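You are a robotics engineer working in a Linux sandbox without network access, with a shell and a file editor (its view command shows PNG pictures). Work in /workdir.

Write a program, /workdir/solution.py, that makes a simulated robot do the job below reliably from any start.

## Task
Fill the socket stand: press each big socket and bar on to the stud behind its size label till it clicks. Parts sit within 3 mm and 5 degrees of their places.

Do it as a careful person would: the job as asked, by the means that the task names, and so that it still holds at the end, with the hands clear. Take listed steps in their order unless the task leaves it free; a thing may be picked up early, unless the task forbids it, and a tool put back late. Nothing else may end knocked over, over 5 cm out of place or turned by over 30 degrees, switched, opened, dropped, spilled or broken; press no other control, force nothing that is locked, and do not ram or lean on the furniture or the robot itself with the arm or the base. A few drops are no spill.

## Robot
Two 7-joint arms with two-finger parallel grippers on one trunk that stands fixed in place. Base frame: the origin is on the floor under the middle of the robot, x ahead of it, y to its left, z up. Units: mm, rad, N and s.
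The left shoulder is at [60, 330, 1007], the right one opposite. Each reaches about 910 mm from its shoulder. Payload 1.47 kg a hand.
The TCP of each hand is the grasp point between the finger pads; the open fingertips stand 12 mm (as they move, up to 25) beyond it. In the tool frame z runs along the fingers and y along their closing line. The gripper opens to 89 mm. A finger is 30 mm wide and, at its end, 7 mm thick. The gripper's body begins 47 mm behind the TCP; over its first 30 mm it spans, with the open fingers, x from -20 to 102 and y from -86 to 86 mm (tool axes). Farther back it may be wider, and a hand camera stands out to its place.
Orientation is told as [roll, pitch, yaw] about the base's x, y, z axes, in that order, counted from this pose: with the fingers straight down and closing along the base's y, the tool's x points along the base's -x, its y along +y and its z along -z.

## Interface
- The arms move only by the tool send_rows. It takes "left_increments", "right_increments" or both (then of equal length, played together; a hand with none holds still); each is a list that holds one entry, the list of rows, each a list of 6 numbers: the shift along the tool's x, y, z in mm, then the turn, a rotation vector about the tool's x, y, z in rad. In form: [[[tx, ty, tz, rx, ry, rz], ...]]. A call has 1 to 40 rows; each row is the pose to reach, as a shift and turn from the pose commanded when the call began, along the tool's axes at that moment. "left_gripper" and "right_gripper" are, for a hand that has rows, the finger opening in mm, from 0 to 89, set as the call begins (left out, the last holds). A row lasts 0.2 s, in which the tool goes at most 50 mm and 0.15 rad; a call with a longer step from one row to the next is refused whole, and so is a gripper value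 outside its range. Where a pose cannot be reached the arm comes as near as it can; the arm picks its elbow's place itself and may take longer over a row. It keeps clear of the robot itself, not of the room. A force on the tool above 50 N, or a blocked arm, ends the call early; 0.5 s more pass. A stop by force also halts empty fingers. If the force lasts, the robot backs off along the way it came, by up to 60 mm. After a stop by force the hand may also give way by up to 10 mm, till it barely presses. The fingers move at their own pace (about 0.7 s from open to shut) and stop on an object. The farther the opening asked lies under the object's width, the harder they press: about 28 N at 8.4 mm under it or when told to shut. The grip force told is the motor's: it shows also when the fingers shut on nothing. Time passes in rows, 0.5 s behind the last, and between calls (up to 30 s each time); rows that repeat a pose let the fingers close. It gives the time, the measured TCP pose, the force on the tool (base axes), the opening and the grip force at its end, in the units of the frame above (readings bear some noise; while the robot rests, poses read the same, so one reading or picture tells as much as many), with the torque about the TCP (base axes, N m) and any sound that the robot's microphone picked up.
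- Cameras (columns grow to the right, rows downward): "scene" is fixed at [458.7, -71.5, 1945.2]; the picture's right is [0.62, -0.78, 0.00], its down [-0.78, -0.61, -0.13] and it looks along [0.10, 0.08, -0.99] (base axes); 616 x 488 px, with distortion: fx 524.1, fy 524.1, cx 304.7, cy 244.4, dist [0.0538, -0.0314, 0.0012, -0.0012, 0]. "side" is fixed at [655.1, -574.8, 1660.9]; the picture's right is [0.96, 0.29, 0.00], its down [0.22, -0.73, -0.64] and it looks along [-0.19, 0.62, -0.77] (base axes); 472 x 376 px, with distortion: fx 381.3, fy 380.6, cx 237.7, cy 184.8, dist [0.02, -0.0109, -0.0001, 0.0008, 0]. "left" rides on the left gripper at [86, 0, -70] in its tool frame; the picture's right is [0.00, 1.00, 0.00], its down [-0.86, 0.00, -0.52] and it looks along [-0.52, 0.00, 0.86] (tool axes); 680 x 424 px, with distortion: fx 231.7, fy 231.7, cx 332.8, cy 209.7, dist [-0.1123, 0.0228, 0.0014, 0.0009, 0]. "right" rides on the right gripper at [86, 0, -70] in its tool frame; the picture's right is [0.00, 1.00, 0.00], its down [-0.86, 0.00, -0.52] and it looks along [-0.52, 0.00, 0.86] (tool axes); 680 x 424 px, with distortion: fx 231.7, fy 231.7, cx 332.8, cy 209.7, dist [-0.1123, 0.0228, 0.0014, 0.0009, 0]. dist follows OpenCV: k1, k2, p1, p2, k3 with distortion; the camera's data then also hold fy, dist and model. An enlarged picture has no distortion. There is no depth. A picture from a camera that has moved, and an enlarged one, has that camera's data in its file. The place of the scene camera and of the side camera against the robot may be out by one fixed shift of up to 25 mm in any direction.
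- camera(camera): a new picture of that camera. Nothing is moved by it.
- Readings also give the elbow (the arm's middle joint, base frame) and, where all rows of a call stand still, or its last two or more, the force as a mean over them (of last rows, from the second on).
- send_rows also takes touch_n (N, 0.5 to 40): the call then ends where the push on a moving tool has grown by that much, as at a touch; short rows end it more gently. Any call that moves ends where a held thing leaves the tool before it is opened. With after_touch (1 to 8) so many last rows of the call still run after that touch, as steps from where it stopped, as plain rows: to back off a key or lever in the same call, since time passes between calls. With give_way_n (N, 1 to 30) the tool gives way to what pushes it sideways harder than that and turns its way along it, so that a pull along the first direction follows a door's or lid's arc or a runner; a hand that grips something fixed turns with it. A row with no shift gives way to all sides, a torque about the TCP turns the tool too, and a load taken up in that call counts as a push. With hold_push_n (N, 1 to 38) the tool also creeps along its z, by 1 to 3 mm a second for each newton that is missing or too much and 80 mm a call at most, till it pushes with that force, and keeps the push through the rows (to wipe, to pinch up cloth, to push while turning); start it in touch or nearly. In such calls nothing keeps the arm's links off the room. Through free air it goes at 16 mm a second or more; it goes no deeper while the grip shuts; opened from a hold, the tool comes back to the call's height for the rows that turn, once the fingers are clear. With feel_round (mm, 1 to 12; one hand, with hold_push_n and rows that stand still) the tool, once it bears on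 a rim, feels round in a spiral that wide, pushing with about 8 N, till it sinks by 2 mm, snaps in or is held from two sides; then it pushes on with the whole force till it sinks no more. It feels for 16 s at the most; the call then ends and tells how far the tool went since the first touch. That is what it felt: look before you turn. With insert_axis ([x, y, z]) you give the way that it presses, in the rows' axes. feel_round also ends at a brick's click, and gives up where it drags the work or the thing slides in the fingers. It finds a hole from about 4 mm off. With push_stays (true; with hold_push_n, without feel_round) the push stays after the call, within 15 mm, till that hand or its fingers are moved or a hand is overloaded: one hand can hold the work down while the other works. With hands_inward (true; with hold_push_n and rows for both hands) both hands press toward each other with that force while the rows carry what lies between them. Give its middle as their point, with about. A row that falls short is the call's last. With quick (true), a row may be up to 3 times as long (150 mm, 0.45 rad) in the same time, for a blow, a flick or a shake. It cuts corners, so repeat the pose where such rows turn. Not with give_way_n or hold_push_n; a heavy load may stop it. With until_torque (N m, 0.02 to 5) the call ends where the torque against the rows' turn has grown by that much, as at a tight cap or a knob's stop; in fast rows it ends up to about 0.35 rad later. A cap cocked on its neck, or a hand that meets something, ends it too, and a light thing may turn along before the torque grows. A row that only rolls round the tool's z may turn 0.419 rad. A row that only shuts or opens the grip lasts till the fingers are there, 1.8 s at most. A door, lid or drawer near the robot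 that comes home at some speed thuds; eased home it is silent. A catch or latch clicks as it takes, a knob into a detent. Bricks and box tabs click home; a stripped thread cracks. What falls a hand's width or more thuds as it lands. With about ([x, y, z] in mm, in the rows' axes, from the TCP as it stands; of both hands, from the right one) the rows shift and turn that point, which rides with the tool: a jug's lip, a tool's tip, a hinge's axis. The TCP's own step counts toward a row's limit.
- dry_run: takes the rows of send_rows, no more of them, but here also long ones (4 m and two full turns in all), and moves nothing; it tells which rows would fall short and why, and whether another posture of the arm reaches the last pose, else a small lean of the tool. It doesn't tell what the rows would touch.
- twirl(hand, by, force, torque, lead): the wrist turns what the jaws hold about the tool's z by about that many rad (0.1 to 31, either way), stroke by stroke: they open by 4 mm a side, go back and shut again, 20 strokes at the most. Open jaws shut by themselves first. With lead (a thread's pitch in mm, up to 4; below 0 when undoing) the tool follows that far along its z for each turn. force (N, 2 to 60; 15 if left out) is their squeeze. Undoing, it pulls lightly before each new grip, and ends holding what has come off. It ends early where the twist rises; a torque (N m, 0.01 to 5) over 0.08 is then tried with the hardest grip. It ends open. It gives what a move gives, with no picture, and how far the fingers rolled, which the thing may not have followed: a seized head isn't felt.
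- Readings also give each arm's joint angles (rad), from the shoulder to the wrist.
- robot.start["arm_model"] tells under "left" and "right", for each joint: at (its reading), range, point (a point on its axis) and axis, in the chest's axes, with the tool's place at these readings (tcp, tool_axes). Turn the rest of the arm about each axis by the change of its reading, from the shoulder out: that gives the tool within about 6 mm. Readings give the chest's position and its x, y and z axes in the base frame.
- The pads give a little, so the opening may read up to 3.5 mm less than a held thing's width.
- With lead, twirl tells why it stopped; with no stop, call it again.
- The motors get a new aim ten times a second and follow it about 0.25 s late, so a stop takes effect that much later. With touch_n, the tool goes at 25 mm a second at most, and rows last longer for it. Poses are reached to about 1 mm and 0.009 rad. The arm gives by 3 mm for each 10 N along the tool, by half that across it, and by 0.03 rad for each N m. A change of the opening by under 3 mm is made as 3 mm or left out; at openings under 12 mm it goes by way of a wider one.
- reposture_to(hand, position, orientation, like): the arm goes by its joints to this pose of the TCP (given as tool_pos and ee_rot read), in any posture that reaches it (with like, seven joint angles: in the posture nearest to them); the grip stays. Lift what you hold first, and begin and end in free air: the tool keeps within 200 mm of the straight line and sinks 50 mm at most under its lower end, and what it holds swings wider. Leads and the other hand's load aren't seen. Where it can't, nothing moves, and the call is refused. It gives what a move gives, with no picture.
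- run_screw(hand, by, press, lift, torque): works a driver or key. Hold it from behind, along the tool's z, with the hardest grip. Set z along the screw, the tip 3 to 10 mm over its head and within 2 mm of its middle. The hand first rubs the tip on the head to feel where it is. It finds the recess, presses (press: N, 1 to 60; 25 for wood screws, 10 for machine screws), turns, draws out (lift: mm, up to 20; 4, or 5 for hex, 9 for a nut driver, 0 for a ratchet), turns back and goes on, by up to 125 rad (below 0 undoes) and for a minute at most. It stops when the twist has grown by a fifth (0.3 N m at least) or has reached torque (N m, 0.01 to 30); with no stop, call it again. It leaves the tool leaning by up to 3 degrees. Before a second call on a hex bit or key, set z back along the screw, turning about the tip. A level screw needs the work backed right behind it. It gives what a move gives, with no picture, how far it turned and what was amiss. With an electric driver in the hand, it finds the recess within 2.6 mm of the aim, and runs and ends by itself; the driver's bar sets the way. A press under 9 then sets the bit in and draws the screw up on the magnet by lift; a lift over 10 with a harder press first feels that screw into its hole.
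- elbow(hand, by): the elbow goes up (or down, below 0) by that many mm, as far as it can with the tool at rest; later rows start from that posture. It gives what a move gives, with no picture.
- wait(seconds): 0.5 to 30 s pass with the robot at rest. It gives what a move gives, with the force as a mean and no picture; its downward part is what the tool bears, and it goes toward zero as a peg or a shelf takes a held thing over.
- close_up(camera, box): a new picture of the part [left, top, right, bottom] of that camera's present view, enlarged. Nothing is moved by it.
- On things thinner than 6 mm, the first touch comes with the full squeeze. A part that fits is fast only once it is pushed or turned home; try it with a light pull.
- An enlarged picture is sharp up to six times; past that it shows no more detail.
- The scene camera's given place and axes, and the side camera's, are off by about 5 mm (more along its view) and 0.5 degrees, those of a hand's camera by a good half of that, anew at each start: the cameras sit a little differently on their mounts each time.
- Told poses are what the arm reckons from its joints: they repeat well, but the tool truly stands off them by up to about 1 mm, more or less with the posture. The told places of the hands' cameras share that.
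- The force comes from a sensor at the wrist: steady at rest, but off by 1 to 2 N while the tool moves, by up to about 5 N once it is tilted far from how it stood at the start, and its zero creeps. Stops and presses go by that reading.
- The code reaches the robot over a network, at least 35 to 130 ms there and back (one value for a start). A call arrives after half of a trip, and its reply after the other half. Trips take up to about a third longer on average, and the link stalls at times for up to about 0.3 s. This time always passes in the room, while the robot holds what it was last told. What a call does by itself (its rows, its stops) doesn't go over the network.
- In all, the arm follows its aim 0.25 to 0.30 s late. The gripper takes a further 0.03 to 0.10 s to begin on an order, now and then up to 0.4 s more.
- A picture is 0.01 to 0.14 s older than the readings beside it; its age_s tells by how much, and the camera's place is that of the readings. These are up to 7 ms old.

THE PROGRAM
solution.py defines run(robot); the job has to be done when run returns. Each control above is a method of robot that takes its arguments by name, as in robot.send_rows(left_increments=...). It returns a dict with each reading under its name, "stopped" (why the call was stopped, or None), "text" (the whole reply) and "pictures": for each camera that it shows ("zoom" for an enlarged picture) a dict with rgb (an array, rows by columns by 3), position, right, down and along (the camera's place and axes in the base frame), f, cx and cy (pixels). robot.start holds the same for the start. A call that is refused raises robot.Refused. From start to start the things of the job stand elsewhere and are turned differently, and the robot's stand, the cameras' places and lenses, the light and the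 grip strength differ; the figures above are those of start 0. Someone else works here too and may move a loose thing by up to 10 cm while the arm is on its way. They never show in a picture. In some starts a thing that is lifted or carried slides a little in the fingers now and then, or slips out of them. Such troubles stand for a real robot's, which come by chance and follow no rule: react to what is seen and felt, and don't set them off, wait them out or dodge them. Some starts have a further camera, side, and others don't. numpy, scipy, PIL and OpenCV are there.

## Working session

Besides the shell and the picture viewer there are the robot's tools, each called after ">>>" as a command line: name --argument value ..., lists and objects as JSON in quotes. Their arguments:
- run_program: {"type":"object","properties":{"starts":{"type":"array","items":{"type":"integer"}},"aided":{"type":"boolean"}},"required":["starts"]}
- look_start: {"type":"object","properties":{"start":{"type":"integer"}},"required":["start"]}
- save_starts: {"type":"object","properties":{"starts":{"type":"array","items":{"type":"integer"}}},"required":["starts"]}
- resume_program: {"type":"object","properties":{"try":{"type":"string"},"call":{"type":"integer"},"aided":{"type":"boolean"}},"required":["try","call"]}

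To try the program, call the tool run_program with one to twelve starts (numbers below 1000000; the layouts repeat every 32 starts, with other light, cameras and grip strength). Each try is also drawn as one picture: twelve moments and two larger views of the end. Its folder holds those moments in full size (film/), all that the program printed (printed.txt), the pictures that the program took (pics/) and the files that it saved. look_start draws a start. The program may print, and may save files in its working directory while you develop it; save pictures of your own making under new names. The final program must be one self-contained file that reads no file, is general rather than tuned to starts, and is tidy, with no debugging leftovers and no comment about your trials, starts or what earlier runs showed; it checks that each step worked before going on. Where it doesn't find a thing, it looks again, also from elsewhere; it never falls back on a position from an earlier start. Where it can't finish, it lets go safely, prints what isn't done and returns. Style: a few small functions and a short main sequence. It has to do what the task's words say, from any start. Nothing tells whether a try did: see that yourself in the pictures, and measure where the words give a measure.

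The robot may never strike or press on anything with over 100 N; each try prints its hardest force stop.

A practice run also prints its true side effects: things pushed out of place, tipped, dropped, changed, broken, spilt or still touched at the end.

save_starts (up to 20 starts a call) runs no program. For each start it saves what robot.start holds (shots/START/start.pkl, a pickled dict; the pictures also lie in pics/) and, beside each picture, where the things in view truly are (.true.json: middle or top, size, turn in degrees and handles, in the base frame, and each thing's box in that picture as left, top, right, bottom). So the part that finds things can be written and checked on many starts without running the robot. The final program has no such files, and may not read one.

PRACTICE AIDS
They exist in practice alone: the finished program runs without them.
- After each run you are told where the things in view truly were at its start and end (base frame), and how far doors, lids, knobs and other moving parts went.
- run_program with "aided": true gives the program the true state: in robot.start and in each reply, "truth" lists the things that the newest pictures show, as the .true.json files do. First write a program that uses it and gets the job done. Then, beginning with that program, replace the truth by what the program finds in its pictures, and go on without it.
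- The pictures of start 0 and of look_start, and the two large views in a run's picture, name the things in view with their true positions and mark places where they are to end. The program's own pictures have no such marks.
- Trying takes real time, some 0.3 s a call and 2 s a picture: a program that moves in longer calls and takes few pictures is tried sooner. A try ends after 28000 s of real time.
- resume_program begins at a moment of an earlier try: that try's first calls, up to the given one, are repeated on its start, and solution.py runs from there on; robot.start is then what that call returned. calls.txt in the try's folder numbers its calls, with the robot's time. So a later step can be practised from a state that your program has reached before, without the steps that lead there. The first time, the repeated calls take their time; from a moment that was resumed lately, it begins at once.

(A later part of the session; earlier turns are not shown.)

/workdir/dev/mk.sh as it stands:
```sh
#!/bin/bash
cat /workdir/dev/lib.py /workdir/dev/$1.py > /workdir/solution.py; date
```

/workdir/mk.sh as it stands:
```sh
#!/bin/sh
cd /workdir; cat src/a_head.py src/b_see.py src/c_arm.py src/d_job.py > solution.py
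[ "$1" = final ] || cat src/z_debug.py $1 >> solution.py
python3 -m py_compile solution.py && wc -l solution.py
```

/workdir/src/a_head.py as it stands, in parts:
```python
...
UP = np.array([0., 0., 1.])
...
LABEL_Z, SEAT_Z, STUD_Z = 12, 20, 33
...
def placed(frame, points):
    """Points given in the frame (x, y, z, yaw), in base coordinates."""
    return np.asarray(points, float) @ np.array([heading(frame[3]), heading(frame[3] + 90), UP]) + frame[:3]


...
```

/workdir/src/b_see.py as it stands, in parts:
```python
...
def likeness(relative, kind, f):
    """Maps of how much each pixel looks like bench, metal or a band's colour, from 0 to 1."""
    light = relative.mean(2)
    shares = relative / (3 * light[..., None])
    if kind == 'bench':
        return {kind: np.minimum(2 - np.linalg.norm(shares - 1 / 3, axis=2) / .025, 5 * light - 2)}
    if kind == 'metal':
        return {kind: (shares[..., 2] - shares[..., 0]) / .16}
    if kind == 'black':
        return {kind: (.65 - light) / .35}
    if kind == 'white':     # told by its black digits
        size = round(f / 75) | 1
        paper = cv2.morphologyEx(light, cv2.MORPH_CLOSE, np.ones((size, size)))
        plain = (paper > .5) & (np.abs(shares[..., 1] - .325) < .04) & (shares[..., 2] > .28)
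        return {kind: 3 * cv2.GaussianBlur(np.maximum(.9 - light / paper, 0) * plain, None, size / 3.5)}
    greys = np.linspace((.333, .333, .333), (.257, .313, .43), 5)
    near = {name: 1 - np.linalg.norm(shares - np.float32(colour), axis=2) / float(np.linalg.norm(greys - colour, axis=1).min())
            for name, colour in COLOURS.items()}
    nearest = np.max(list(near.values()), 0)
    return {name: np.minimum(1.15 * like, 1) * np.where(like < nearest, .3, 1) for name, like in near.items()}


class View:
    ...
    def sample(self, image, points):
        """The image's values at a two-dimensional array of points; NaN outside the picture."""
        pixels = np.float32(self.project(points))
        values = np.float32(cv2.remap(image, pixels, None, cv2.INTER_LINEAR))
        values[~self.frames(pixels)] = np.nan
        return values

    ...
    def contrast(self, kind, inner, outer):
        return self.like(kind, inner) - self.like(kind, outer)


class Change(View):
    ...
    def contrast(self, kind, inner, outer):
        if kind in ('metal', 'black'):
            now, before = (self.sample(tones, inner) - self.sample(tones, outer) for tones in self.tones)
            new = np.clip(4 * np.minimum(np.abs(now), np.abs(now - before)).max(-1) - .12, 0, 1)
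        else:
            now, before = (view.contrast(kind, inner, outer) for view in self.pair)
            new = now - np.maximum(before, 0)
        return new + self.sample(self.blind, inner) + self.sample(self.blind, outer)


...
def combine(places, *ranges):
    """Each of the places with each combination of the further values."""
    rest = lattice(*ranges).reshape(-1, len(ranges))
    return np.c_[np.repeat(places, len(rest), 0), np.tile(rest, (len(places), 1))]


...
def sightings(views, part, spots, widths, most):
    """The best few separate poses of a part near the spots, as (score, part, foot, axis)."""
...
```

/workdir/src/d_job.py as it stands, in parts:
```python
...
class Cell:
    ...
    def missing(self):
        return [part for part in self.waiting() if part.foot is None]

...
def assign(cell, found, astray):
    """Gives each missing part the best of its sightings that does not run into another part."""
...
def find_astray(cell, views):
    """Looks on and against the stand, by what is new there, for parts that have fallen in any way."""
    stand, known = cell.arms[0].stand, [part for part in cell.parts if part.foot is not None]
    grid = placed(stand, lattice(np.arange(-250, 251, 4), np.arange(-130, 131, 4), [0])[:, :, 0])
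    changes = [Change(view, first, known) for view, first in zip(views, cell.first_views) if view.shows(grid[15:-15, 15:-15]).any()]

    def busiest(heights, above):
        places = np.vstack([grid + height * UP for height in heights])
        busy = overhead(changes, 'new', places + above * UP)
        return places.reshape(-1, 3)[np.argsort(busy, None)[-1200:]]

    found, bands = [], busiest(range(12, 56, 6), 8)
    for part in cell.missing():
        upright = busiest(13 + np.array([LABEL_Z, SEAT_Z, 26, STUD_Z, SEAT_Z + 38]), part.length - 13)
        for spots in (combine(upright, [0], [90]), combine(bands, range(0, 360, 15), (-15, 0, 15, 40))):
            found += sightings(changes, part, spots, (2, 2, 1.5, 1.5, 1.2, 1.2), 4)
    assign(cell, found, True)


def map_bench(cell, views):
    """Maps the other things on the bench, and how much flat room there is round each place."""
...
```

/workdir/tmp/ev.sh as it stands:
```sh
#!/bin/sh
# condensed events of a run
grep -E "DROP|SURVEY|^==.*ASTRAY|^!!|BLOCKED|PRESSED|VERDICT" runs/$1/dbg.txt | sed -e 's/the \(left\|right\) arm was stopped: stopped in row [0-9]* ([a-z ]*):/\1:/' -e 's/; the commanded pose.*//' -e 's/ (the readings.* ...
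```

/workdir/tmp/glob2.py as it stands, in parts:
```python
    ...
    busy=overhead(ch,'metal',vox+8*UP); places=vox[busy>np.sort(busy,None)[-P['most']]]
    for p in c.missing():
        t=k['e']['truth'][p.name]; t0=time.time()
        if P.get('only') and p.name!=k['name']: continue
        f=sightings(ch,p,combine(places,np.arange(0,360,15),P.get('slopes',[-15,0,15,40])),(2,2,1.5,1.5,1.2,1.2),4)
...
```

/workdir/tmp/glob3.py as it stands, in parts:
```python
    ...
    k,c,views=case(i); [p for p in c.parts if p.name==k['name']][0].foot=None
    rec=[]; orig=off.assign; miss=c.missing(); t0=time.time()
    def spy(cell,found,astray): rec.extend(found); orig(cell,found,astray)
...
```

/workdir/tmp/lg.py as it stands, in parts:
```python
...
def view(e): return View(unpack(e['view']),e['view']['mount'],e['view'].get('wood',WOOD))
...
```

```bash
cd /workdir && python3 - <<'EOF'
s=open('src/d_job.py').read()
old=s[s.index("    found, bands = [], busiest("):s.index("    assign(cell, found, True)")]
new='''    found, bands = [], busiest(range(12, 56, 6), 8)
    levels = np.array([LABEL_Z, SEAT_Z, 26, STUD_Z, SEAT_Z + 38])
    for part in cell.missing():
        own_stud = placed(stand, combine([part.stud], 13 + levels))
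        for spots in (combine(np.vstack([own_stud, busiest(13 + levels, part.length - 13)]), [0], [90]),
                      combine(busiest(part.length - 13 + levels, 13), [0], [-90]),
                      combine(bands, range(0, 360, 15), (-40, -15, 0, 15, 40))):
            found += sightings(changes, part, spots, (2, 2, 1.5, 1.5, 1.2, 1.2), 4)
'''
s=s.replace(old,new)
open('src/d_job.py','w').write(s)
EOF
sed -i 's/    for p in miss:\n        t=/XX/' tmp/glob3.py
python3 - <<'EOF'
s=open('/workdir/tmp/glob3.py').read()
s=s.replace("    rec=[]; orig","    for p in c.missing():\n        if k['e']['truth'][p.name]['centre'][2]<800: p.foot,p.axis=np.array([2000.,0,0]),UP\n    rec=[]; orig")
open('/workdir/tmp/glob3.py','w').write(s)
EOF
(python3 tmp/glob3.py $(seq 0 2 32) > tmp/o1 2>&1 &  python3 tmp/glob3.py $(seq 1 2 33) > tmp/o2 2>&1; wait); cat tmp/o1 tmp/o2 | sort -n
```

```text
0 19 t0 z30 19s OK 0.42 [ 2  3 -1] t0 h0 | 0.35 [-2 -2 -4] t29 h76
1 21 deep t85 z37 20s OK 0.45 [ 2 -1 -2] t89 h124 | 0.24 [  6   6 -13] t77 h132
2 22 t90 z26 12s OK 0.50 [-2 -1  2] t93 h-64 | 0.41 [-12   5   2] t121 h3
3 14 t90 z22 16s OK 0.54 [2 0 0] t92 h75 | 0.28 [-12  -5   4] t132 h-19
4 14 t90 z22 27s OK 0.55 [3 0 0] t91 h76 | 0.28 [-12  -5   5] t134 h-16
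4 22 t82 z28 27s OK 0.40 [ 2 -1  1] t80 h-1 | 0.32 [-18   4  -3] t81 h-9
5 14 t90 z22 44s OK 0.56 [3 0 0] t93 h75 | 0.28 [-10  -5   2] t128 h-9
5 19 t0 z39 44s OK 0.46 [ 1  1 -1] t0 h0 | 0.38 [  1   1 -14] t180 h0
5 22 t82 z28 44s OK 0.39 [ 2 -1  1] t81 h-2 | 0.38 [-37 -69  20] t128 h95
6 14 t90 z22 62s OK 0.55 [2 0 1] t91 h76 | 0.28 [-6 -5 -7] t125 h-7
6 19 deep t3 z58 62s OK 0.32 [ 1  2 -4] t0 h0 | 0.23 [-12 -32 -34] t92 h-117
6 19 t0 z39 62s OK 0.46 [ 1  1 -1] t0 h0 | 0.37 [  1   0 -13] t180 h0
6 22 t82 z28 62s OK 0.41 [-34 -69  20] t105 h103 | 0.39 [ 1 -1 -2] t86 h1
7 14 t90 z22 73s OK 0.40 [ 2 -4  3] t125 h68 | 0.20 [ 9  2 -9] t75 h148
7 19 deep t3 z58 73s MISS 0.27 [ -46 -187  -29] t89 h46 | 0.24 [-2  1  1] t0 h0
7 19 t0 z39 73s OK 0.46 [ 1  1 -1] t0 h0 | 0.38 [  0   1 -13] t180 h0
7 22 t82 z28 73s MISS 0.41 [-35 -66  21] t128 h94 | 0.38 [  -2 -109  -12] t99 h46
7 bar 75 t108 z17 73s OK 0.79 [1 1 0] t108 h-141 | 0.51 [-29  93  78] t180 h0
8 22 t0 z77 10s MISS 0.33 [ 0 -2 -2] t0 h0 | 0.31 [ 0  1 -3] t180 h0
9 22 t89 z47 12s OK 0.39 [-3  0  1] t98 h75 | 0.32 [-10   2   0] t113 h31
10 14 t90 z22 17s OK 0.64 [0 1 0] t90 h-71 | 0.32 [-11  -2   9] t133 h-17
11 14 t90 z22 31s OK 0.63 [0 1 0] t91 h-71 | 0.32 [ 8 13  2] t122 h-156
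11 22 t105 z30 31s OK 0.42 [ 1  0 -3] t102 h-26 | 0.35 [-11  -8  13] t114 h25
12 14 t90 z22 49s OK 0.63 [0 1 0] t90 h-72 | 0.29 [10  6 12] t127 h-152
12 17 deep t0 z54 49s OK 0.41 [0 1 0] t0 h0 | 0.27 [  -4 -175   40] t0 h0
12 22 t105 z30 49s WRONG 0.35 [-12  -3   3] t112 h45 | 0.31 [-4  8 -6] t96 h-93
13 13 deep t83 z15 23s OK 0.64 [ 2  1 -2] t85 h-138 | 0.42 [ 3 -1 -3] t87 h-146
14 bar 125 t94 z19 20s WRONG 0.61 [ 2 -1 -5] t92 h-89 | 0.50 [ 2 -6 -1] t82 h89
15 14 t99 z24 20s OK 0.49 [-2  1  0] t99 h22 | 0.33 [-14   6   2] t107 h-73
16 14 t99 z24 40s OK 0.50 [-4  0  1] t105 h19 | 0.33 [-13   6   2] t107 h-73
16 bar 75 t0 z59 40s OK 0.67 [-2  0  0] t0 h0 | 0.48 [-58  80  36] t180 h0
17 bar 75 t80 z17 21s WRONG 0.65 [ 3  0 -9] t96 h-176 | 0.52 [  0   2 -19] t125 h179
18 12 t3 z50 19s OK 0.55 [ 0  0 -1] t0 h0 | 0.44 [ -1   0 -13] t180 h0
19 22 t5 z48 13s WRONG 0.45 [ 0 -4 -4] t0 h0 | 0.44 [-1 -1 -9] t37 h-69
20 17 deep t53 z33 19s OK 0.74 [ 0  0 -1] t55 h-2 | 0.33 [ 0  5 -8] t75 h-13
21 24 deep t0 z68 20s OK 0.70 [ 0  0 -2] t0 h0 | 0.64 [ 0 -2  2] t180 h0
22 22 t180 z19 10s WRONG 0.47 [ 0  0 10] t0 h0 | 0.44 [ 2  1 12] t180 h0
23 22 t180 z19 12s WRONG 0.45 [-1  2  7] t0 h0 | 0.44 [-1 -1  4] t180 h0
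24 13 deep t4 z68 18s OK 0.48 [-1 -1  1] t0 h0 | 0.24 [  7  13 -17] t0 h0
25 14 t52 z36 19s OK 0.46 [ 0  4 -2] t76 h-89 | 0.34 [ -1  -9 -11] t55 h-93
26 bar 125 t0 z84 18s OK 0.78 [-2  1 -3] t0 h0 | 0.54 [-3 16 10] t0 h0
27 19 t180 z19 12s WRONG 0.42 [1 0 9] t0 h0 | 0.37 [ 1 -1 -6] t50 h86
28 bar 75 t0 z59 17s OK 0.73 [ 0  1 -1] t0 h0 | 0.45 [-7 31 37] t180 h0
29 24 deep t90 z35 17s WRONG 0.40 [ 14 -16 -30] t134 h118 | 0.37 [  5   3 -16] t84 h105
30 14 t90 z22 19s OK 0.72 [0 0 0] t90 h-119 | 0.29 [ 2 -1 -9] t137 h58
31 13 deep t90 z11 18s MISS 0.23 [-226  156   63] t0 h0 | 0.22 [-159  207   80] t180 h0
33 13 t8 z49 16s OK 0.48 [0 1 0] t0 h0 | 0.46 [  0   1 -12] t180 h0
```

```bash
cd /workdir && python3 - <<'EOF'
s=open('src/d_job.py').read()
s=s.replace('''                      combine(busiest(part.length - 13 + levels, 13), [0], [-90]),
''','').replace("(-40, -15, 0, 15, 40)","(-15, 0, 15, 40)")
open('src/d_job.py','w').write(s)
s=open('src/b_see.py').read()
old=s[s.index("        if kind in ('metal', 'black'):"):s.index("        return new + self.sample(self.blind, inner)")]
new='''        now, before = (self.sample(tones, inner) - self.sample(tones, outer) for tones in self.tones)
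        new = np.clip(4 * np.minimum(np.abs(now), np.abs(now - before)).max(-1) - .12, 0, 1)
        if kind != 'metal':
            now, before = (view.contrast(kind, inner, outer) for view in self.pair)
            new = now - np.maximum(before, 0) + (.4 * new if kind == 'black' else 0)
'''
s=s.replace(old,new)
open('src/b_see.py','w').write(s)
EOF
(python3 tmp/glob3.py 14 29 16 21 12 > tmp/o1 2>&1 &  python3 tmp/glob3.py 17 26 28 7 > tmp/o2 2>&1; wait); cat tmp/o1 tmp/o2 | sort -n
```

```text
7 14 t90 z22 85s OK 0.46 [ 3 -1 -1] t100 h71 | 0.21 [-6 -1 -5] t109 h-45
7 19 deep t3 z58 85s MISS 0.27 [ -46 -187  -29] t89 h46 | 0.24 [-2  1  1] t0 h0
7 19 t0 z39 85s OK 0.46 [ 1  1 -1] t0 h0 | 0.34 [ 2 -2 -6] t33 h94
7 22 t82 z28 85s MISS 0.39 [-33 -64  14] t111 h110 | 0.38 [  -2 -109  -12] t99 h46
7 bar 75 t108 z17 85s OK 0.73 [1 1 1] t108 h-141 | 0.39 [ 30 231  -9] t110 h63
12 14 t90 z22 47s OK 0.63 [0 1 0] t90 h-72 | 0.30 [10  6  5] t115 h-140
12 17 deep t0 z54 47s OK 0.41 [0 1 0] t0 h0 | 0.27 [  -4 -175   40] t0 h0
12 22 t105 z30 47s WRONG 0.35 [-12  -3   3] t112 h45 | 0.31 [-4  8 -6] t96 h-93
14 bar 125 t94 z19 19s OK 0.57 [ 2  0 -2] t94 h-89 | 0.37 [ 2 -6 -1] t82 h89
16 14 t99 z24 41s OK 0.50 [-4  0  1] t105 h19 | 0.33 [-13   6   2] t107 h-73
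16 bar 75 t0 z59 41s WRONG 0.37 [ -1  -5 -10] t0 h0 | 0.35 [-35 152 -49] t109 h28
17 bar 75 t80 z17 21s OK 0.71 [ 1  0 -2] t82 h-175 | 0.38 [  0 -14  13] t55 h-156
21 24 deep t0 z68 20s OK 0.75 [ 0  0 -1] t0 h0 | 0.37 [ -7 -19   4] t43 h84
26 bar 125 t0 z84 21s WRONG 0.38 [ 1 95  9] t0 h0 | 0.38 [-23  30 -72] t101 h-92
28 bar 75 t0 z59 20s OK 0.54 [ 0  1 -1] t0 h0 | 0.31 [-11 -30 -46] t86 h-114
29 24 deep t90 z35 17s OK 0.51 [ 0  1 -1] t92 h129 | 0.28 [-5 -2  1] t98 h110
```

```bash
cd /workdir && python3 - <<'EOF'
s=open('src/b_see.py').read()
s=s.replace("new = now - np.maximum(before, 0) + (.4 * new if kind == 'black' else 0)","new = np.maximum(now - np.maximum(before, 0), .6 * new if kind == 'black' else -1)")
open('src/b_see.py','w').write(s)
EOF
(python3 tmp/glob3.py 14 29 16  > tmp/o1 2>&1 &  python3 tmp/glob3.py 17 26 28 21 > tmp/o2 2>&1; wait); cat tmp/o1 tmp/o2 | sort -n
```

```text
14 bar 125 t94 z19 20s WRONG 0.54 [ 2 -1 -5] t93 h-90 | 0.42 [ 2 -6 -1] t82 h89
16 14 t99 z24 40s OK 0.50 [-4  0  1] t105 h19 | 0.33 [-13   6   2] t107 h-73
16 bar 75 t0 z59 40s OK 0.53 [-1  1  2] t0 h0 | 0.37 [-26 158 -64] t122 h62
17 bar 75 t80 z17 23s WRONG 0.57 [ 2  0 -9] t96 h-175 | 0.47 [ 0 -9  8] t58 h-153
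21 24 deep t0 z68 20s OK 0.66 [ 0  0 -1] t0 h0 | 0.37 [-15   3  -2] t0 h0
26 bar 125 t0 z84 22s OK 0.61 [-2  1 -3] t0 h0 | 0.43 [-3 16  9] t0 h0
28 bar 75 t0 z59 20s OK 0.60 [ 0  1 -1] t0 h0 | 0.32 [-17  24 -56] t106 h105
29 24 deep t90 z35 17s WRONG 0.34 [  9  -7 -28] t108 h139 | 0.34 [  7   4 -16] t84 h102
```

```bash
cd /workdir && python3 - <<'EOF'
s=open('src/b_see.py').read()
old=s[s.index("        now, before = (self.sample(tones, inner)"):s.index("        return new + self.sample(self.blind, inner)")]
new='''        if kind == 'metal':
            now, before = (self.sample(tones, inner) - self.sample(tones, outer) for tones in self.tones)
            new = np.clip(4 * np.minimum(np.abs(now), np.abs(now - before)).max(-1) - .12, 0, 1)
        else:
            now, before = (view.contrast(kind, inner, outer) for view in self.pair)
            new = now - np.maximum(before, 0)
'''
s=s.replace(old,new)
open('src/b_see.py','w').write(s)
s=open('src/d_job.py').read()
old=s[s.index("        own_stud = placed("):s.index("    assign(cell, found, True)")]
new='''        upright = np.vstack([placed(stand, combine([part.stud], 13 + levels)), busiest(13 + levels, part.length - 13)])
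        plain = replace(part, colour='metal') if part.colour == 'black' else part     # black does not show against a stud
        for model, spots in ((plain, combine(upright, [0], [90])), (part, combine(bands, range(0, 360, 15), (-15, 0, 15, 40)))):
            found += [(score, part, foot, axis) for score, _, foot, axis in sightings(changes, model, spots, (2, 2, 1.5, 1.5, 1.2, 1.2), 4)]
'''
s=s.replace(old,new)
open('src/d_job.py','w').write(s)
EOF
(python3 tmp/glob3.py 14 29 16  > tmp/o1 2>&1 &  python3 tmp/glob3.py 17 26 28 21 > tmp/o2 2>&1; wait); cat tmp/o1 tmp/o2 | sort -n
```

```text
14 bar 125 t94 z19 13s OK 0.50 [ 1  0 -2] t94 h-88 | 0.44 [17 32 99] t0 h0
16 14 t99 z24 30s OK 0.50 [-4  0  1] t105 h19 | 0.33 [-13   6   2] t107 h-73
16 bar 75 t0 z59 30s OK 0.60 [-2  1  1] t0 h0 | 0.37 [-58 143   9] t0 h0
17 bar 75 t80 z17 15s OK 0.58 [ 1  0 -2] t83 h-176 | 0.33 [  4  -4 -10] t97 h172
21 24 deep t0 z68 16s OK 0.72 [0 0 0] t0 h0 | 0.46 [-15   3  -2] t0 h0
26 bar 125 t0 z84 14s OK 0.72 [-2  1 -3] t0 h0 | 0.50 [-3 15  9] t0 h0
28 bar 75 t0 z59 15s OK 0.69 [ 0  1 -1] t0 h0 | 0.39 [-22  -9 -13] t0 h0
29 24 deep t90 z35 11s OK 0.43 [ 0  1 -1] t91 h129 | 0.31 [ 11 -38  13] t0 h0
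```

```bash
cd /workdir && (python3 tmp/plan32.py $(seq 0 2 31) > tmp/o1 2>&1 &  python3 tmp/plan32.py $(seq 1 2 31) > tmp/o2 2>&1; wait); cat tmp/o1 tmp/o2 | sort -n | cut -c1-220
```

```text
0 18 15s 13@20, lay0 14, up-30 14, 13 deep@30, 24 deep@20, bar 75@20, up-30 19 deep, bar 125@20 
1 17 15s up-30 15, up-30 17, 13 deep@20, bar 125@20 
2 20 18s up60 10, lay0 12, up-30 12, up-30 13, 13 deep@30, up60 bar 75, bar 125@20 
3 18 16s lay-180 13, up-30 13, up-30 14, 13 deep@30 
4 20 18s lay180 22, up-30 22, 13 deep@30, lay-180 17 deep, up-30 17 deep, up-30 bar 75, bar 125@20 
5 20 18s up60 14, up-30 19, 13 deep@20, up-30 19 deep, lay-90 bar 75, up-30 bar 75 
6 19 17s up60 14, lay0 19, up-30 19, B:13 deep, bar 75@20, relay 13 deep, bar 125@20 
7 21 19s lay-180 14, up60 14, 13 deep@30, lay-180 17 deep, up60 17 deep, lay0 bar 75, up-30 bar 75 
8 21 18s lay-90 12, up-30 12, lay-180 22, up60 22, up-30 19 deep, up60 bar 75 
9 20 17s 13@20, up-30 10, up-30 17, relay 13 deep, 24 deep@20, lay0 bar 75, up-30 bar 75, bar 75@20, bar 125@20 
10 16 14s 10@20, up-30 13 deep 
11 16 13s up-30 19, 13 deep@30, 24 deep@20, bar 125@20 
12 21 24s 13@20, lay0 10, up-30 10, lay-90 14, up-30 14, 14@20, up-30 19, B:13 deep, 21 deep@20, 24 deep@20, relay 13 deep, 13 deep@30 
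13 19 16s up-30 13, lay-180 17, up-30 17, 13 deep@30, up60 21 deep, bar 125@20 
14 24 21s lay0 10, up-30 10, lay0 12, up-30 12, lay90 19, up-30 19, 13 deep@20, up-30 21 deep, lay0 bar 75, up-30 bar 75 
15 18 15s lay-180 12, up-30 12, up60 17, 13 deep@30 
16 21 18s up-30 13, up60 19, up60 17 deep, lay-180 19 deep, up-30 19 deep, up-30 bar 75 
17 18 15s 17@20, 13 deep@20, up-30 24 deep, up60 bar 75, B:bar 125, relay bar 125, bar 125@20 
18 21 18s lay0 15, up-30 15, lay0 22, up-30 22, 13 deep@30, 24 deep@20, lay0 bar 75, up-30 bar 75 
19 19 17s lay0 10, up-30 10, 13 deep@20, up-30 19 deep, up60 24 deep, bar 125@20 
20 19 16s B:15, up60 22, lay-90 15, up-30 15, 13 deep@30, 24 deep@20, up-30 19 deep 
21 22 19s up60 13, up60 15, lay0 17, up-30 17, 13 deep@20, lay-180 19 deep, up60 19 deep, up60 bar 75 
22 19 14s 22@20, up-30 13, up-30 17, 13 deep@30, 24 deep@20, lay0 bar 75, up-30 bar 75 
23 19 17s up60 15, lay0 13 deep, up-30 13 deep, up-30 24 deep 
24 21 16s up60 15, lay180 13 deep, up-30 13 deep, up-30 19 deep, up-30 24 deep, up60 bar 75 
25 19 15s up-30 12, 13 deep@20, lay-180 17 deep, up-30 17 deep, up-30 19 deep 
26 18 15s 13 deep@30, up-30 19 deep, lay-180 21 deep, up60 21 deep 
27 21 16s up60 12, lay0 13 deep, up-30 13 deep, up-30 24 deep, lay0 bar 75, up-30 bar 75, bar 125@20 
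28 19 17s up-30 12, up-30 17, lay-180 17 deep, up-30 17 deep 
29 18 15s up-30 13, lay-180 22, up-30 22, 13 deep@20 
30 19 15s up-30 13, 13 deep@20, up60 21 deep, lay180 24 deep, up60 24 deep 
31 21 18s lay0 15, up-30 15, lay180 13 deep, up-30 13 deep, lay180 21 deep, up60 21 deep 
```

```bash
cd /workdir && ./mk.sh && cp -r src src_v022
```

```text
1464 solution.py
```

>>> run_program --starts '[26,27,28,29,30,31]' --aided true

```text
start 26: the program ran to its end; ended at 942 s after 578 calls; force stops 0; side effects: none; picture: runs/022_start26/film.png
truly, at the start (base frame, mm): socket stand middle [611.0, 68.0, 916.0], turned -89.0 degrees; short ten millimetre socket middle [564.0, 318.0, 919.0], turned -54.0 degrees; short twelve millimetre socket middle [523.0, 390.0, 919.0], turned -102.0 degrees; short thirteen millimetre socket middle [536.0, -203.0, 919.0], turned -82.0 degrees; short fourteen millimetre socket middle [617.0, -155.0, 919.0], turned -88.0 degrees; short fifteen millimetre socket middle [511.0, -135.0, 919.0], turned -126.0 degrees; short seventeen millimetre socket middle [636.0, -256.0, 919.0], turned -132.0 degrees; short nineteen millimetre socket middle [634.0, 354.0, 919.0], turned -88.0 degrees; short twenty-two millimetre socket middle [568.0, 376.0, 919.0], turned -95.0 degrees; deep thirteen millimetre socket middle [661.0, -194.0, 938.0], turned -106.0 degrees; deep seventeen millimetre socket middle [696.0, 357.0, 938.0], turned -64.0 degrees; deep nineteen millimetre socket middle [594.0, 456.0, 913.0], turned 91.0 degrees; deep twenty-one millimetre socket middle [682.0, 307.0, 914.0], turned 172.0 degrees; deep twenty-four millimetre socket middle [679.0, 411.0, 938.0], turned -88.0 degrees; short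 half-inch bar middle [586.0, -278.0, 937.0], turned -95.0 degrees; long half-inch bar middle [719.0, -247.0, 962.0], turned -87.0 degrees
truly, at the end (base frame, mm): socket stand middle [611.0, 68.0, 916.0], turned -89.0 degrees; short ten millimetre socket middle [582.0, 222.0, 939.0], turned 0.0 degrees; short twelve millimetre socket middle [583.0, 178.0, 939.0], turned 180.0 degrees; short thirteen millimetre socket middle [583.0, 134.0, 939.0], turned 3.0 degrees; short fourteen millimetre socket middle [584.0, 90.0, 939.0], turned 1.0 degrees; short fifteen millimetre socket middle [585.0, 46.0, 939.0], turned -89.0 degrees; short seventeen millimetre socket middle [586.0, 2.0, 939.0], turned -91.0 degrees; short nineteen millimetre socket middle [587.0, -42.0, 940.0], turned 91.0 degrees; short twenty-two millimetre socket middle [587.0, -86.0, 939.0], turned 179.0 degrees; deep thirteen millimetre socket middle [650.0, 219.0, 959.0], turned -91.0 degrees; deep seventeen millimetre socket middle [651.0, 169.0, 959.0], turned -89.0 degrees; deep nineteen millimetre socket middle [652.0, 119.0, 959.0], turned 90.0 degrees; deep twenty-one millimetre socket middle [652.0, 69.0, 959.0], turned -179.0 degrees; deep twenty-four millimetre socket middle [653.0, 19.0, 958.0], turned -91.0 degrees; short half-inch bar middle [654.0, -31.0, 958.0], turned 1.0 degrees; long half-inch bar middle [655.0, -81.0, 983.0], turned -89.0 degrees
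#180 15 is gone | press bar 75 True | #577 Not on their studs: none | VERDICT ALL SEATED | calls 578 pics 114 clock 942 cpu 74 elbow 1141 MB 429

start 27: the program ran to its end; ended at 1228 s after 744 calls; force stops 0; side effects: none; picture: runs/022_start27/film.png
truly, at the start (base frame, mm): socket stand middle [598.0, 126.0, 916.0], turned -87.0 degrees; short ten millimetre socket middle [616.0, 359.0, 919.0], turned -105.0 degrees; short twelve millimetre socket middle [511.0, 374.0, 911.0], turned -141.0 degrees; short thirteen millimetre socket middle [522.0, -177.0, 919.0], turned -74.0 degrees; short fourteen millimetre socket middle [496.0, -116.0, 919.0], turned -99.0 degrees; short fifteen millimetre socket middle [491.0, -25.0, 919.0], turned -88.0 degrees; short seventeen millimetre socket middle [584.0, -176.0, 919.0], turned -127.0 degrees; short nineteen millimetre socket middle [483.0, 308.0, 919.0], turned -92.0 degrees; short twenty-two millimetre socket middle [635.0, 428.0, 919.0], turned -114.0 degrees; deep thirteen millimetre socket middle [656.0, -110.0, 911.0], turned 47.0 degrees; deep seventeen millimetre socket middle [700.0, 417.0, 938.0], turned -74.0 degrees; deep nineteen millimetre socket middle [519.0, 476.0, 938.0], turned -109.0 degrees; deep twenty-one millimetre socket middle [680.0, 363.0, 938.0], turned -106.0 degrees; deep twenty-four millimetre socket middle [642.0, 505.0, 916.0], turned -102.0 degrees; short half-inch bar middle [700.0, -203.0, 910.0], turned -25.0 degrees; long half-inch bar middle [730.0, -68.0, 962.0], turned -55.0 degrees
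truly, at the end (base frame, mm): socket stand middle [598.0, 126.0, 916.0], turned -87.0 degrees; short ten millimetre socket middle [563.0, 278.0, 939.0], turned -176.0 degrees; short twelve millimetre socket middle [566.0, 234.0, 939.0], turned 1.0 degrees; short thirteen millimetre socket middle [568.0, 190.0, 939.0], turned -85.0 degrees; short fourteen millimetre socket middle [571.0, 146.0, 939.0], turned -89.0 degrees; short fifteen millimetre socket middle [573.0, 102.0, 939.0], turned -87.0 degrees; short seventeen millimetre socket middle [576.0, 59.0, 939.0], turned -87.0 degrees; short nineteen millimetre socket middle [578.0, 14.0, 939.0], turned -177.0 degrees; short twenty-two millimetre socket middle [581.0, -29.0, 939.0], turned -177.0 degrees; deep thirteen millimetre socket middle [631.0, 278.0, 959.0], turned -85.0 degrees; deep seventeen millimetre socket middle [635.0, 228.0, 959.0], turned -87.0 degrees; deep nineteen millimetre socket middle [637.0, 178.0, 959.0], turned -177.0 degrees; deep twenty-one millimetre socket middle [640.0, 128.0, 958.0], turned -179.0 degrees; deep twenty-four millimetre socket middle [643.0, 78.0, 959.0], turned 3.0 degrees; short half-inch bar middle [645.0, 28.0, 958.0], turned -87.0 degrees; long half-inch bar middle [648.0, -22.0, 983.0], turned -87.0 degrees
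#248 the left arm was stopped: stopped in row 6 (left hand): the held thing | #483 the left arm was stopped: stopped in row 5 (left hand): the held thing | #554 the left arm was stopped: stopped in row 5 (left hand): the held thing | #743 Not on their studs: none | VERDICT ALL SEATED | calls 744 pics 163 clock 1228 cpu 105 elbow 1145 MB 454

start 28: the program ran to its end; ended at 2590 s after 1729 calls; force stops 0; side effects: ss short15 on the floor; picture: runs/022_start28/film.png
truly, at the start (base frame, mm): socket stand middle [536.0, -24.0, 916.0], turned -83.0 degrees; short ten millimetre socket middle [523.0, 240.0, 919.0], turned -94.0 degrees; short twelve millimetre socket middle [442.0, 256.0, 911.0], turned -133.0 degrees; short thirteen millimetre socket middle [445.0, -328.0, 919.0], turned -88.0 degrees; short fourteen millimetre socket middle [596.0, -258.0, 919.0], turned -119.0 degrees; short fifteen millimetre socket middle [480.0, -256.0, 919.0], turned -134.0 degrees; short seventeen millimetre socket middle [556.0, -314.0, 912.0], turned -148.0 degrees; short nineteen millimetre socket middle [474.0, 201.0, 919.0], turned -100.0 degrees; short twenty-two millimetre socket middle [497.0, 308.0, 919.0], turned -100.0 degrees; deep thirteen millimetre socket middle [691.0, -207.0, 938.0], turned -116.0 degrees; deep seventeen millimetre socket middle [597.0, 236.0, 912.0], turned 177.0 degrees; deep nineteen millimetre socket middle [542.0, 360.0, 938.0], turned -94.0 degrees; deep twenty-one millimetre socket middle [603.0, 201.0, 938.0], turned -82.0 degrees; deep twenty-four millimetre socket middle [593.0, 325.0, 938.0], turned -92.0 degrees; short half-inch bar middle [711.0, -391.0, 937.0], turned -70.0 degrees; long half-inch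 bar middle [671.0, -318.0, 962.0], turned -70.0 degrees
truly, at the end (base frame, mm): socket stand middle [536.0, -24.0, 916.0], turned -83.0 degrees; short ten millimetre socket middle [491.0, 125.0, 939.0], turned -172.0 degrees; short twelve millimetre socket middle [497.0, 82.0, 939.0], turned 7.0 degrees; short thirteen millimetre socket middle [502.0, 38.0, 939.0], turned 9.0 degrees; short fourteen millimetre socket middle [507.0, -6.0, 939.0], turned -83.0 degrees; short fifteen millimetre socket middle [115.0, -278.0, 11.0], turned -180.0 degrees; short seventeen millimetre socket middle [518.0, -93.0, 939.0], turned -82.0 degrees; short nineteen millimetre socket middle [523.0, -137.0, 939.0], turned -83.0 degrees; short twenty-two millimetre socket middle [529.0, -180.0, 939.0], turned -175.0 degrees; deep thirteen millimetre socket middle [559.0, 130.0, 959.0], turned -85.0 degrees; deep seventeen millimetre socket middle [565.0, 80.0, 959.0], turned 97.0 degrees; deep nineteen millimetre socket middle [571.0, 30.0, 958.0], turned -172.0 degrees; deep twenty-one millimetre socket middle [578.0, -20.0, 959.0], turned -84.0 degrees; deep twenty-four millimetre socket middle [584.0, -69.0, 958.0], turned -174.0 degrees; short half-inch bar middle [590.0, -119.0, 958.0], turned 7.0 degrees; long half-inch bar middle [596.0, -168.0, 983.0], turned -82.0 degrees
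#157 the right arm was stopped: stopped in row 15 (right hand): the held th | #386 the right arm was stopped: stopped in row 5 (right hand): the held thi | #651 the left arm was stopped: stopped in row 20 (left hand): the held thin | #1728 Not on their studs: ['15'] | VERDICT 15 [-397. -229. -928.] t90 | calls 1729 pics 570 clock 2590 cpu 364 elbow 1161 MB 694

start 29: the program ran to its end; ended at 1018 s after 614 calls; force stops 0; side effects: none; picture: runs/022_start29/film.png
truly, at the start (base frame, mm): socket stand middle [521.0, 21.0, 916.0], turned -83.0 degrees; short ten millimetre socket middle [521.0, 246.0, 919.0], turned -77.0 degrees; short twelve millimetre socket middle [588.0, 292.0, 919.0], turned -121.0 degrees; short thirteen millimetre socket middle [463.0, -276.0, 911.0], turned 39.0 degrees; short fourteen millimetre socket middle [532.0, -251.0, 919.0], turned -144.0 degrees; short fifteen millimetre socket middle [447.0, -202.0, 919.0], turned -90.0 degrees; short seventeen millimetre socket middle [550.0, -299.0, 919.0], turned -93.0 degrees; short nineteen millimetre socket middle [438.0, 264.0, 919.0], turned -74.0 degrees; short twenty-two millimetre socket middle [534.0, 323.0, 915.0], turned 105.0 degrees; deep thirteen millimetre socket middle [641.0, -161.0, 938.0], turned -105.0 degrees; deep seventeen millimetre socket middle [636.0, 274.0, 938.0], turned -80.0 degrees; deep nineteen millimetre socket middle [513.0, 382.0, 938.0], turned -101.0 degrees; deep twenty-one millimetre socket middle [650.0, 148.0, 938.0], turned -83.0 degrees; deep twenty-four millimetre socket middle [654.0, 354.0, 938.0], turned -91.0 degrees; short half-inch bar middle [620.0, -279.0, 937.0], turned -115.0 degrees; long half-inch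 bar middle [666.0, -233.0, 962.0], turned -100.0 degrees
truly, at the end (base frame, mm): socket stand middle [521.0, 21.0, 916.0], turned -83.0 degrees; short ten millimetre socket middle [476.0, 171.0, 939.0], turned -81.0 degrees; short twelve millimetre socket middle [482.0, 127.0, 939.0], turned -175.0 degrees; short thirteen millimetre socket middle [487.0, 83.0, 939.0], turned -173.0 degrees; short fourteen millimetre socket middle [493.0, 40.0, 939.0], turned -83.0 degrees; short fifteen millimetre socket middle [498.0, -4.0, 939.0], turned -81.0 degrees; short seventeen millimetre socket middle [504.0, -47.0, 939.0], turned 8.0 degrees; short nineteen millimetre socket middle [509.0, -91.0, 939.0], turned -83.0 degrees; short twenty-two millimetre socket middle [515.0, -135.0, 939.0], turned 98.0 degrees; deep thirteen millimetre socket middle [544.0, 175.0, 959.0], turned -81.0 degrees; deep seventeen millimetre socket middle [551.0, 125.0, 959.0], turned -81.0 degrees; deep nineteen millimetre socket middle [557.0, 76.0, 959.0], turned -173.0 degrees; deep twenty-one millimetre socket middle [563.0, 27.0, 959.0], turned -84.0 degrees; deep twenty-four millimetre socket middle [569.0, -23.0, 959.0], turned -172.0 degrees; short half-inch bar middle [576.0, -73.0, 958.0], turned -173.0 degrees; long half-inch bar middle [582.0, -122.0, 983.0], turned -81.0 degrees
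#311 22 is gone | #444 the left arm was stopped: stopped in row 8 (left hand): the held thing | #613 Not on their studs: none | VERDICT ALL SEATED | calls 614 pics 135 clock 1018 cpu 86 elbow 1192 MB 450

start 30: the program ran to its end; ended at 858 s after 527 calls; force stops 0; side effects: none; picture: runs/022_start30/film.png
truly, at the start (base frame, mm): socket stand middle [533.0, 20.0, 916.0], turned -90.0 degrees; short ten millimetre socket middle [500.0, 287.0, 919.0], turned -86.0 degrees; short twelve millimetre socket middle [453.0, 258.0, 919.0], turned -115.0 degrees; short thirteen millimetre socket middle [453.0, -307.0, 911.0], turned 47.0 degrees; short fourteen millimetre socket middle [643.0, -143.0, 919.0], turned -86.0 degrees; short fifteen millimetre socket middle [464.0, -219.0, 919.0], turned -111.0 degrees; short seventeen millimetre socket middle [565.0, -292.0, 919.0], turned -132.0 degrees; short nineteen millimetre socket middle [433.0, 192.0, 919.0], turned -95.0 degrees; short twenty-two millimetre socket middle [526.0, 343.0, 919.0], turned -102.0 degrees; deep thirteen millimetre socket middle [662.0, -214.0, 938.0], turned -90.0 degrees; deep seventeen millimetre socket middle [616.0, 309.0, 938.0], turned -76.0 degrees; deep nineteen millimetre socket middle [434.0, 365.0, 938.0], turned -108.0 degrees; deep twenty-one millimetre socket middle [594.0, 250.0, 914.0], turned 123.0 degrees; deep twenty-four millimetre socket middle [631.0, 402.0, 916.0], turned -174.0 degrees; short half-inch bar middle [631.0, -308.0, 937.0], turned -53.0 degrees; long half-inch bar middle [663.0, -256.0, 962.0], turned -54.0 degrees
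truly, at the end (base frame, mm): socket stand middle [533.0, 20.0, 916.0], turned -90.0 degrees; short ten millimetre socket middle [507.0, 174.0, 939.0], turned 179.0 degrees; short twelve millimetre socket middle [507.0, 130.0, 939.0], turned 179.0 degrees; short thirteen millimetre socket middle [507.0, 86.0, 939.0], turned 180.0 degrees; short fourteen millimetre socket middle [507.0, 42.0, 939.0], turned -91.0 degrees; short fifteen millimetre socket middle [507.0, -2.0, 939.0], turned -91.0 degrees; short seventeen millimetre socket middle [507.0, -46.0, 939.0], turned 1.0 degrees; short nineteen millimetre socket middle [507.0, -90.0, 939.0], turned 179.0 degrees; short twenty-two millimetre socket middle [507.0, -134.0, 939.0], turned -180.0 degrees; deep thirteen millimetre socket middle [575.0, 170.0, 959.0], turned 1.0 degrees; deep seventeen millimetre socket middle [575.0, 120.0, 959.0], turned -89.0 degrees; deep nineteen millimetre socket middle [576.0, 69.0, 959.0], turned 180.0 degrees; deep twenty-one millimetre socket middle [575.0, 20.0, 958.0], turned -2.0 degrees; deep twenty-four millimetre socket middle [575.0, -31.0, 959.0], turned -1.0 degrees; short half-inch bar middle [575.0, -80.0, 958.0], turned 0.0 degrees; long half-inch bar middle [575.0, -130.0, 983.0], turned -1.0 degrees
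press 21 deep True | #526 Not on their studs: none | VERDICT ALL SEATED | calls 527 pics 96 clock 858 cpu 61 elbow 1177 MB 377

start 31: the program ran to its end; ended at 966 s after 561 calls; force stops 0; side effects: none; picture: runs/022_start31/film.png
truly, at the start (base frame, mm): socket stand middle [533.0, 170.0, 916.0], turned -90.0 degrees; short ten millimetre socket middle [567.0, 390.0, 919.0], turned -68.0 degrees; short twelve millimetre socket middle [468.0, 457.0, 919.0], turned -105.0 degrees; short thirteen millimetre socket middle [555.0, -140.0, 919.0], turned -80.0 degrees; short fourteen millimetre socket middle [565.0, -91.0, 919.0], turned -86.0 degrees; short fifteen millimetre socket middle [477.0, -60.0, 911.0], turned 72.0 degrees; short seventeen millimetre socket middle [648.0, -141.0, 919.0], turned -139.0 degrees; short nineteen millimetre socket middle [439.0, 410.0, 919.0], turned -85.0 degrees; short twenty-two millimetre socket middle [564.0, 455.0, 919.0], turned -78.0 degrees; deep thirteen millimetre socket middle [618.0, -53.0, 911.0], turned 10.0 degrees; deep seventeen millimetre socket middle [630.0, 455.0, 938.0], turned -66.0 degrees; deep nineteen millimetre socket middle [592.0, 514.0, 938.0], turned -78.0 degrees; deep twenty-one millimetre socket middle [644.0, 369.0, 914.0], turned -112.0 degrees; deep twenty-four millimetre socket middle [649.0, 517.0, 938.0], turned -77.0 degrees; short half-inch bar middle [553.0, -205.0, 937.0], turned -79.0 degrees; long half-inch bar middle [662.0, -38.0, 962.0], turned -81.0 degrees
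truly, at the end (base frame, mm): socket stand middle [533.0, 170.0, 916.0], turned -90.0 degrees; short ten millimetre socket middle [507.0, 324.0, 939.0], turned -92.0 degrees; short twelve millimetre socket middle [507.0, 280.0, 939.0], turned -179.0 degrees; short thirteen millimetre socket middle [507.0, 236.0, 939.0], turned -89.0 degrees; short fourteen millimetre socket middle [507.0, 192.0, 939.0], turned -89.0 degrees; short fifteen millimetre socket middle [507.0, 148.0, 939.0], turned 89.0 degrees; short seventeen millimetre socket middle [507.0, 104.0, 939.0], turned -90.0 degrees; short nineteen millimetre socket middle [507.0, 60.0, 939.0], turned 180.0 degrees; short twenty-two millimetre socket middle [507.0, 16.0, 939.0], turned 180.0 degrees; deep thirteen millimetre socket middle [575.0, 320.0, 959.0], turned 0.0 degrees; deep seventeen millimetre socket middle [575.0, 270.0, 958.0], turned -88.0 degrees; deep nineteen millimetre socket middle [575.0, 220.0, 959.0], turned 178.0 degrees; deep twenty-one millimetre socket middle [575.0, 170.0, 959.0], turned 90.0 degrees; deep twenty-four millimetre socket middle [575.0, 120.0, 959.0], turned -91.0 degrees; short half-inch bar middle [575.0, 70.0, 958.0], turned -2.0 degrees; long half-inch bar middle [575.0, 20.0, 983.0], turned -89.0 degrees
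press 17 deep True | press 19 deep True | press bar 125 True | #560 Not on their studs: none | VERDICT ALL SEATED | calls 561 pics 98 clock 966 cpu 62 elbow 1174 MB 373
```

```bash
cd /workdir; grep -n -B14 -A12 "#386" runs/022_start28/dbg.txt | cut -c1-220 | head -60; tmp/ev.sh 022_start28 | head -30; cat tmp/slips.py; cat tmp/where.py
```

```text
121-   plan right [ 554.3 -314.3  927.    31.8    0. ] -> [ 518.4 -320.6  927.    20.     0. ] lay cost 7
122-   picked #355 gap 23.9 off [-0.4 -0.3  0.1  0.3  0.1] INHAND [-1.  -0.1  0.3] t90 y-42 J[ 0.4  0.1 -0.4  2.   0.1  1.  -0.6]
123-   let go F [ 0.5 -0.3  0.9] [ 518.2 -321.4  927.2   20.2    0.1] J[ 0.4  0.  -0.4  2.2  0.   1.  -0.3]
124-== 17 #359 t=594 
125-   seen 17 [ 500.8 -324.4  911.7] lying 20 err [-0.4  0.2 -0.3] yaw -20.0 tilt 90
126-   plan right [ 528.  -314.3  931.2   20.4  -30. ] -> [ 510.2 -336.9  928.7   60.    60. ] stand cost 0
127-   picked #368 gap 23.6 off [ 0.3 -0.3  0.4  0.2  0.1] INHAND [0.3 0.1 0.3] t90 y21 J[ 0.3  0.5 -0.3  1.5 -0.   1.7 -0.3]
128-   elbow right J[ 0.6 -0.1 -1.   2.4  1.2  1.1 -2.2] [ 510.2 -336.9  953.7   60.    60. ]
129-   elbow -> J[ 0.6 -0.1 -1.   2.4  1.2  1.1 -2.2]
130-   let go F [ 0.8 -0.7  1. ] [ 510.2 -337.4  929.5   59.9   60.1] J[ 0.6  0.  -1.   2.4  1.3  1.1 -2.3]
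131-== 17 #375 t=621 
132-   seen 17 [ 519.2 -320.3  899.7]  err [-0.8 -0.3 -0.3] yaw 0.0 tilt 0
133-   plan right [ 519.2 -320.3  938.7   25.     0. ] -> [518.1 -93.4 959.   76.    0. ] seat cost 0
134-   picked #384 gap 23.9 off [ 0.1 -0.2 -0.4  0.  -0. ] INHAND [-0.4 -0.1  0. ] t0 y-1 J[ 0.1 -0.  -0.1  2.1 -0.   1.  -0.4]
135:      #386 [ 501.6 -284.8  967. ] F [ 0.7 -0.3  0.8] gap 0.0 stopped in row 5 (right hand): the held thing left the tool; the commanded pose is now the measured one 
136-!! the right arm was stopped: stopped in row 5 (right hand): the held thing left the tool; the commanded pose is now the measured one
137-   stand [-0.   0.1 -0.1  0. ] labels 13 off [0. 0. 0. 0. 0.] False J[ 0.4 -0.3 -0.6  1.9 -0.1  1.2 -0.2]
138-   stand [-0.   0.3 -0.  -0. ] labels 12 off [0. 0. 0. 0. 0.] False J[ 0.  -0.3 -0.3  1.9  0.   1.1 -0.3]
139-survey #474 t=766: 15?; 17; 13 deep; 17 deep(L); 19 deep; 21 deep; 24 deep; bar 75; bar 125;
140-   SURVEY MISS 15 [115.0, -278.0, 11.0] 90
141-== 17 #474 t=766 
142-   seen 17 [ 519.1 -320.6  899.7]  err [-0.9 -0.6 -0.3] yaw 3.0 tilt 0
143-   plan right [ 519.1 -320.6  938.7   25.     0. ] -> [518.1 -93.3 958.9  75.    0. ] seat cost 0
144-   picked #483 gap 23.9 off [ 0.1 -0.2 -0.3 -0.1  0.3] INHAND [ 0.3 -0.1  0.1] t0 y-3 J[ 0.5 -0.  -0.5  2.1  0.   1.  -0.4]
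145-   slide [0.] 0.72
146-   stand [ 0.1 -0.3  0.   0.1] labels 5 off [-0.4 -0.1  0.2 -0.1  0.1] INHAND [-0.5 -0.4 -0.4] t0 y-3 J[ 0.8  0.1 -0.3  1.8  0.   1.2 -0.9]
147-      #490 [518.1 -93.2 968. ] F [1.7 1.5 2.6] gap 23.9  
!! right: the held thing left the tool
 SURVEY MISS 15 [115.0, -278.0, 11.0] 90
!! right: the held thing left the tool
!! left: the held thing left the tool
!! Not on their studs: ['15']
VERDICT 15 [-397. -229. -928.] t90
import sys,re,glob; sys.path.insert(0,'tmp'); from lg import *
for r in sorted(sum([glob.glob('runs/'+p) for p in sys.argv[1:]],[])):
    try: L=open(r+'/dbg.txt').read().split('\n'); sv=[e for e in entries(r[5:],'survey')]
    except FileNotFoundError: continue
    name=None; step=None
    for i,l in enumerate(L):
        m=re.match(r'== (.*) #',l)
        if m: name=m.group(1)
        m=re.match(r'   seen (.*?) \[',l)
        if m: name=m.group(1)
        m=re.match(r'   plan .* (seat|stand|lay) cost',l)
        if m: step=m.group(1); pl=l
        m=re.match(r'\s+#(\d+) \[(.*?)\].*held thing left',l)
        if m:
            n=int(m.group(1)); pos=np.array(m.group(2).split(),float); e=[e for e in sv if e['n']>n]
            if not e or 'stands' not in e[0]: continue
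            t=e[0]['truth'][name]; st=e[0]['stands'][0]; R=np.array([heading(st[3]),heading(st[3]+90),UP]).T
            rel=(pos-st[:3])@R; c=np.array(t['centre']); rc=(c-st[:3])@R
            print(r[5:],name.ljust(8),step.ljust(5),'at',np.int32(rel),'OVER' if (abs(rel[:2])<np.array(STAND_HALF)+10).all() else '    ','moved %3d'%np.linalg.norm((c-pos)[:2]),'tilt %3d'%t['tilt'],'FLOOR' if c[2]<800 else 'ONSTAND' if (abs(rc[:2])<np.array(STAND_HALF)).all() else '')
import sys; sys.path.insert(0,'tmp'); from stray import *
ims=[]
for a in sys.argv[1:]:
    run,n,x,y,z=a.split(':'); cen=np.array([x,y,z],float)
    e=[e for e in entries(run,'survey') if e['n']==int(n)][0]; views=[V(p) for p in e['views']]
    for v in sorted([v for v in views if v.shows(cen)],key=lambda v:np.linalg.norm(v.eye[:2]-cen[:2]))[:3]:
        im=v.rgb[...,::-1].copy(); cv2.circle(im,np.int32(v.project(cen)).tolist(),25,(0,0,255),1); cv2.putText(im,a,(4,18),0,.6,(0,255,255),2); ims.append(im)
    while len(ims)%3: ims.append(ims[0]*0)
montage(ims,3,600,373)
```

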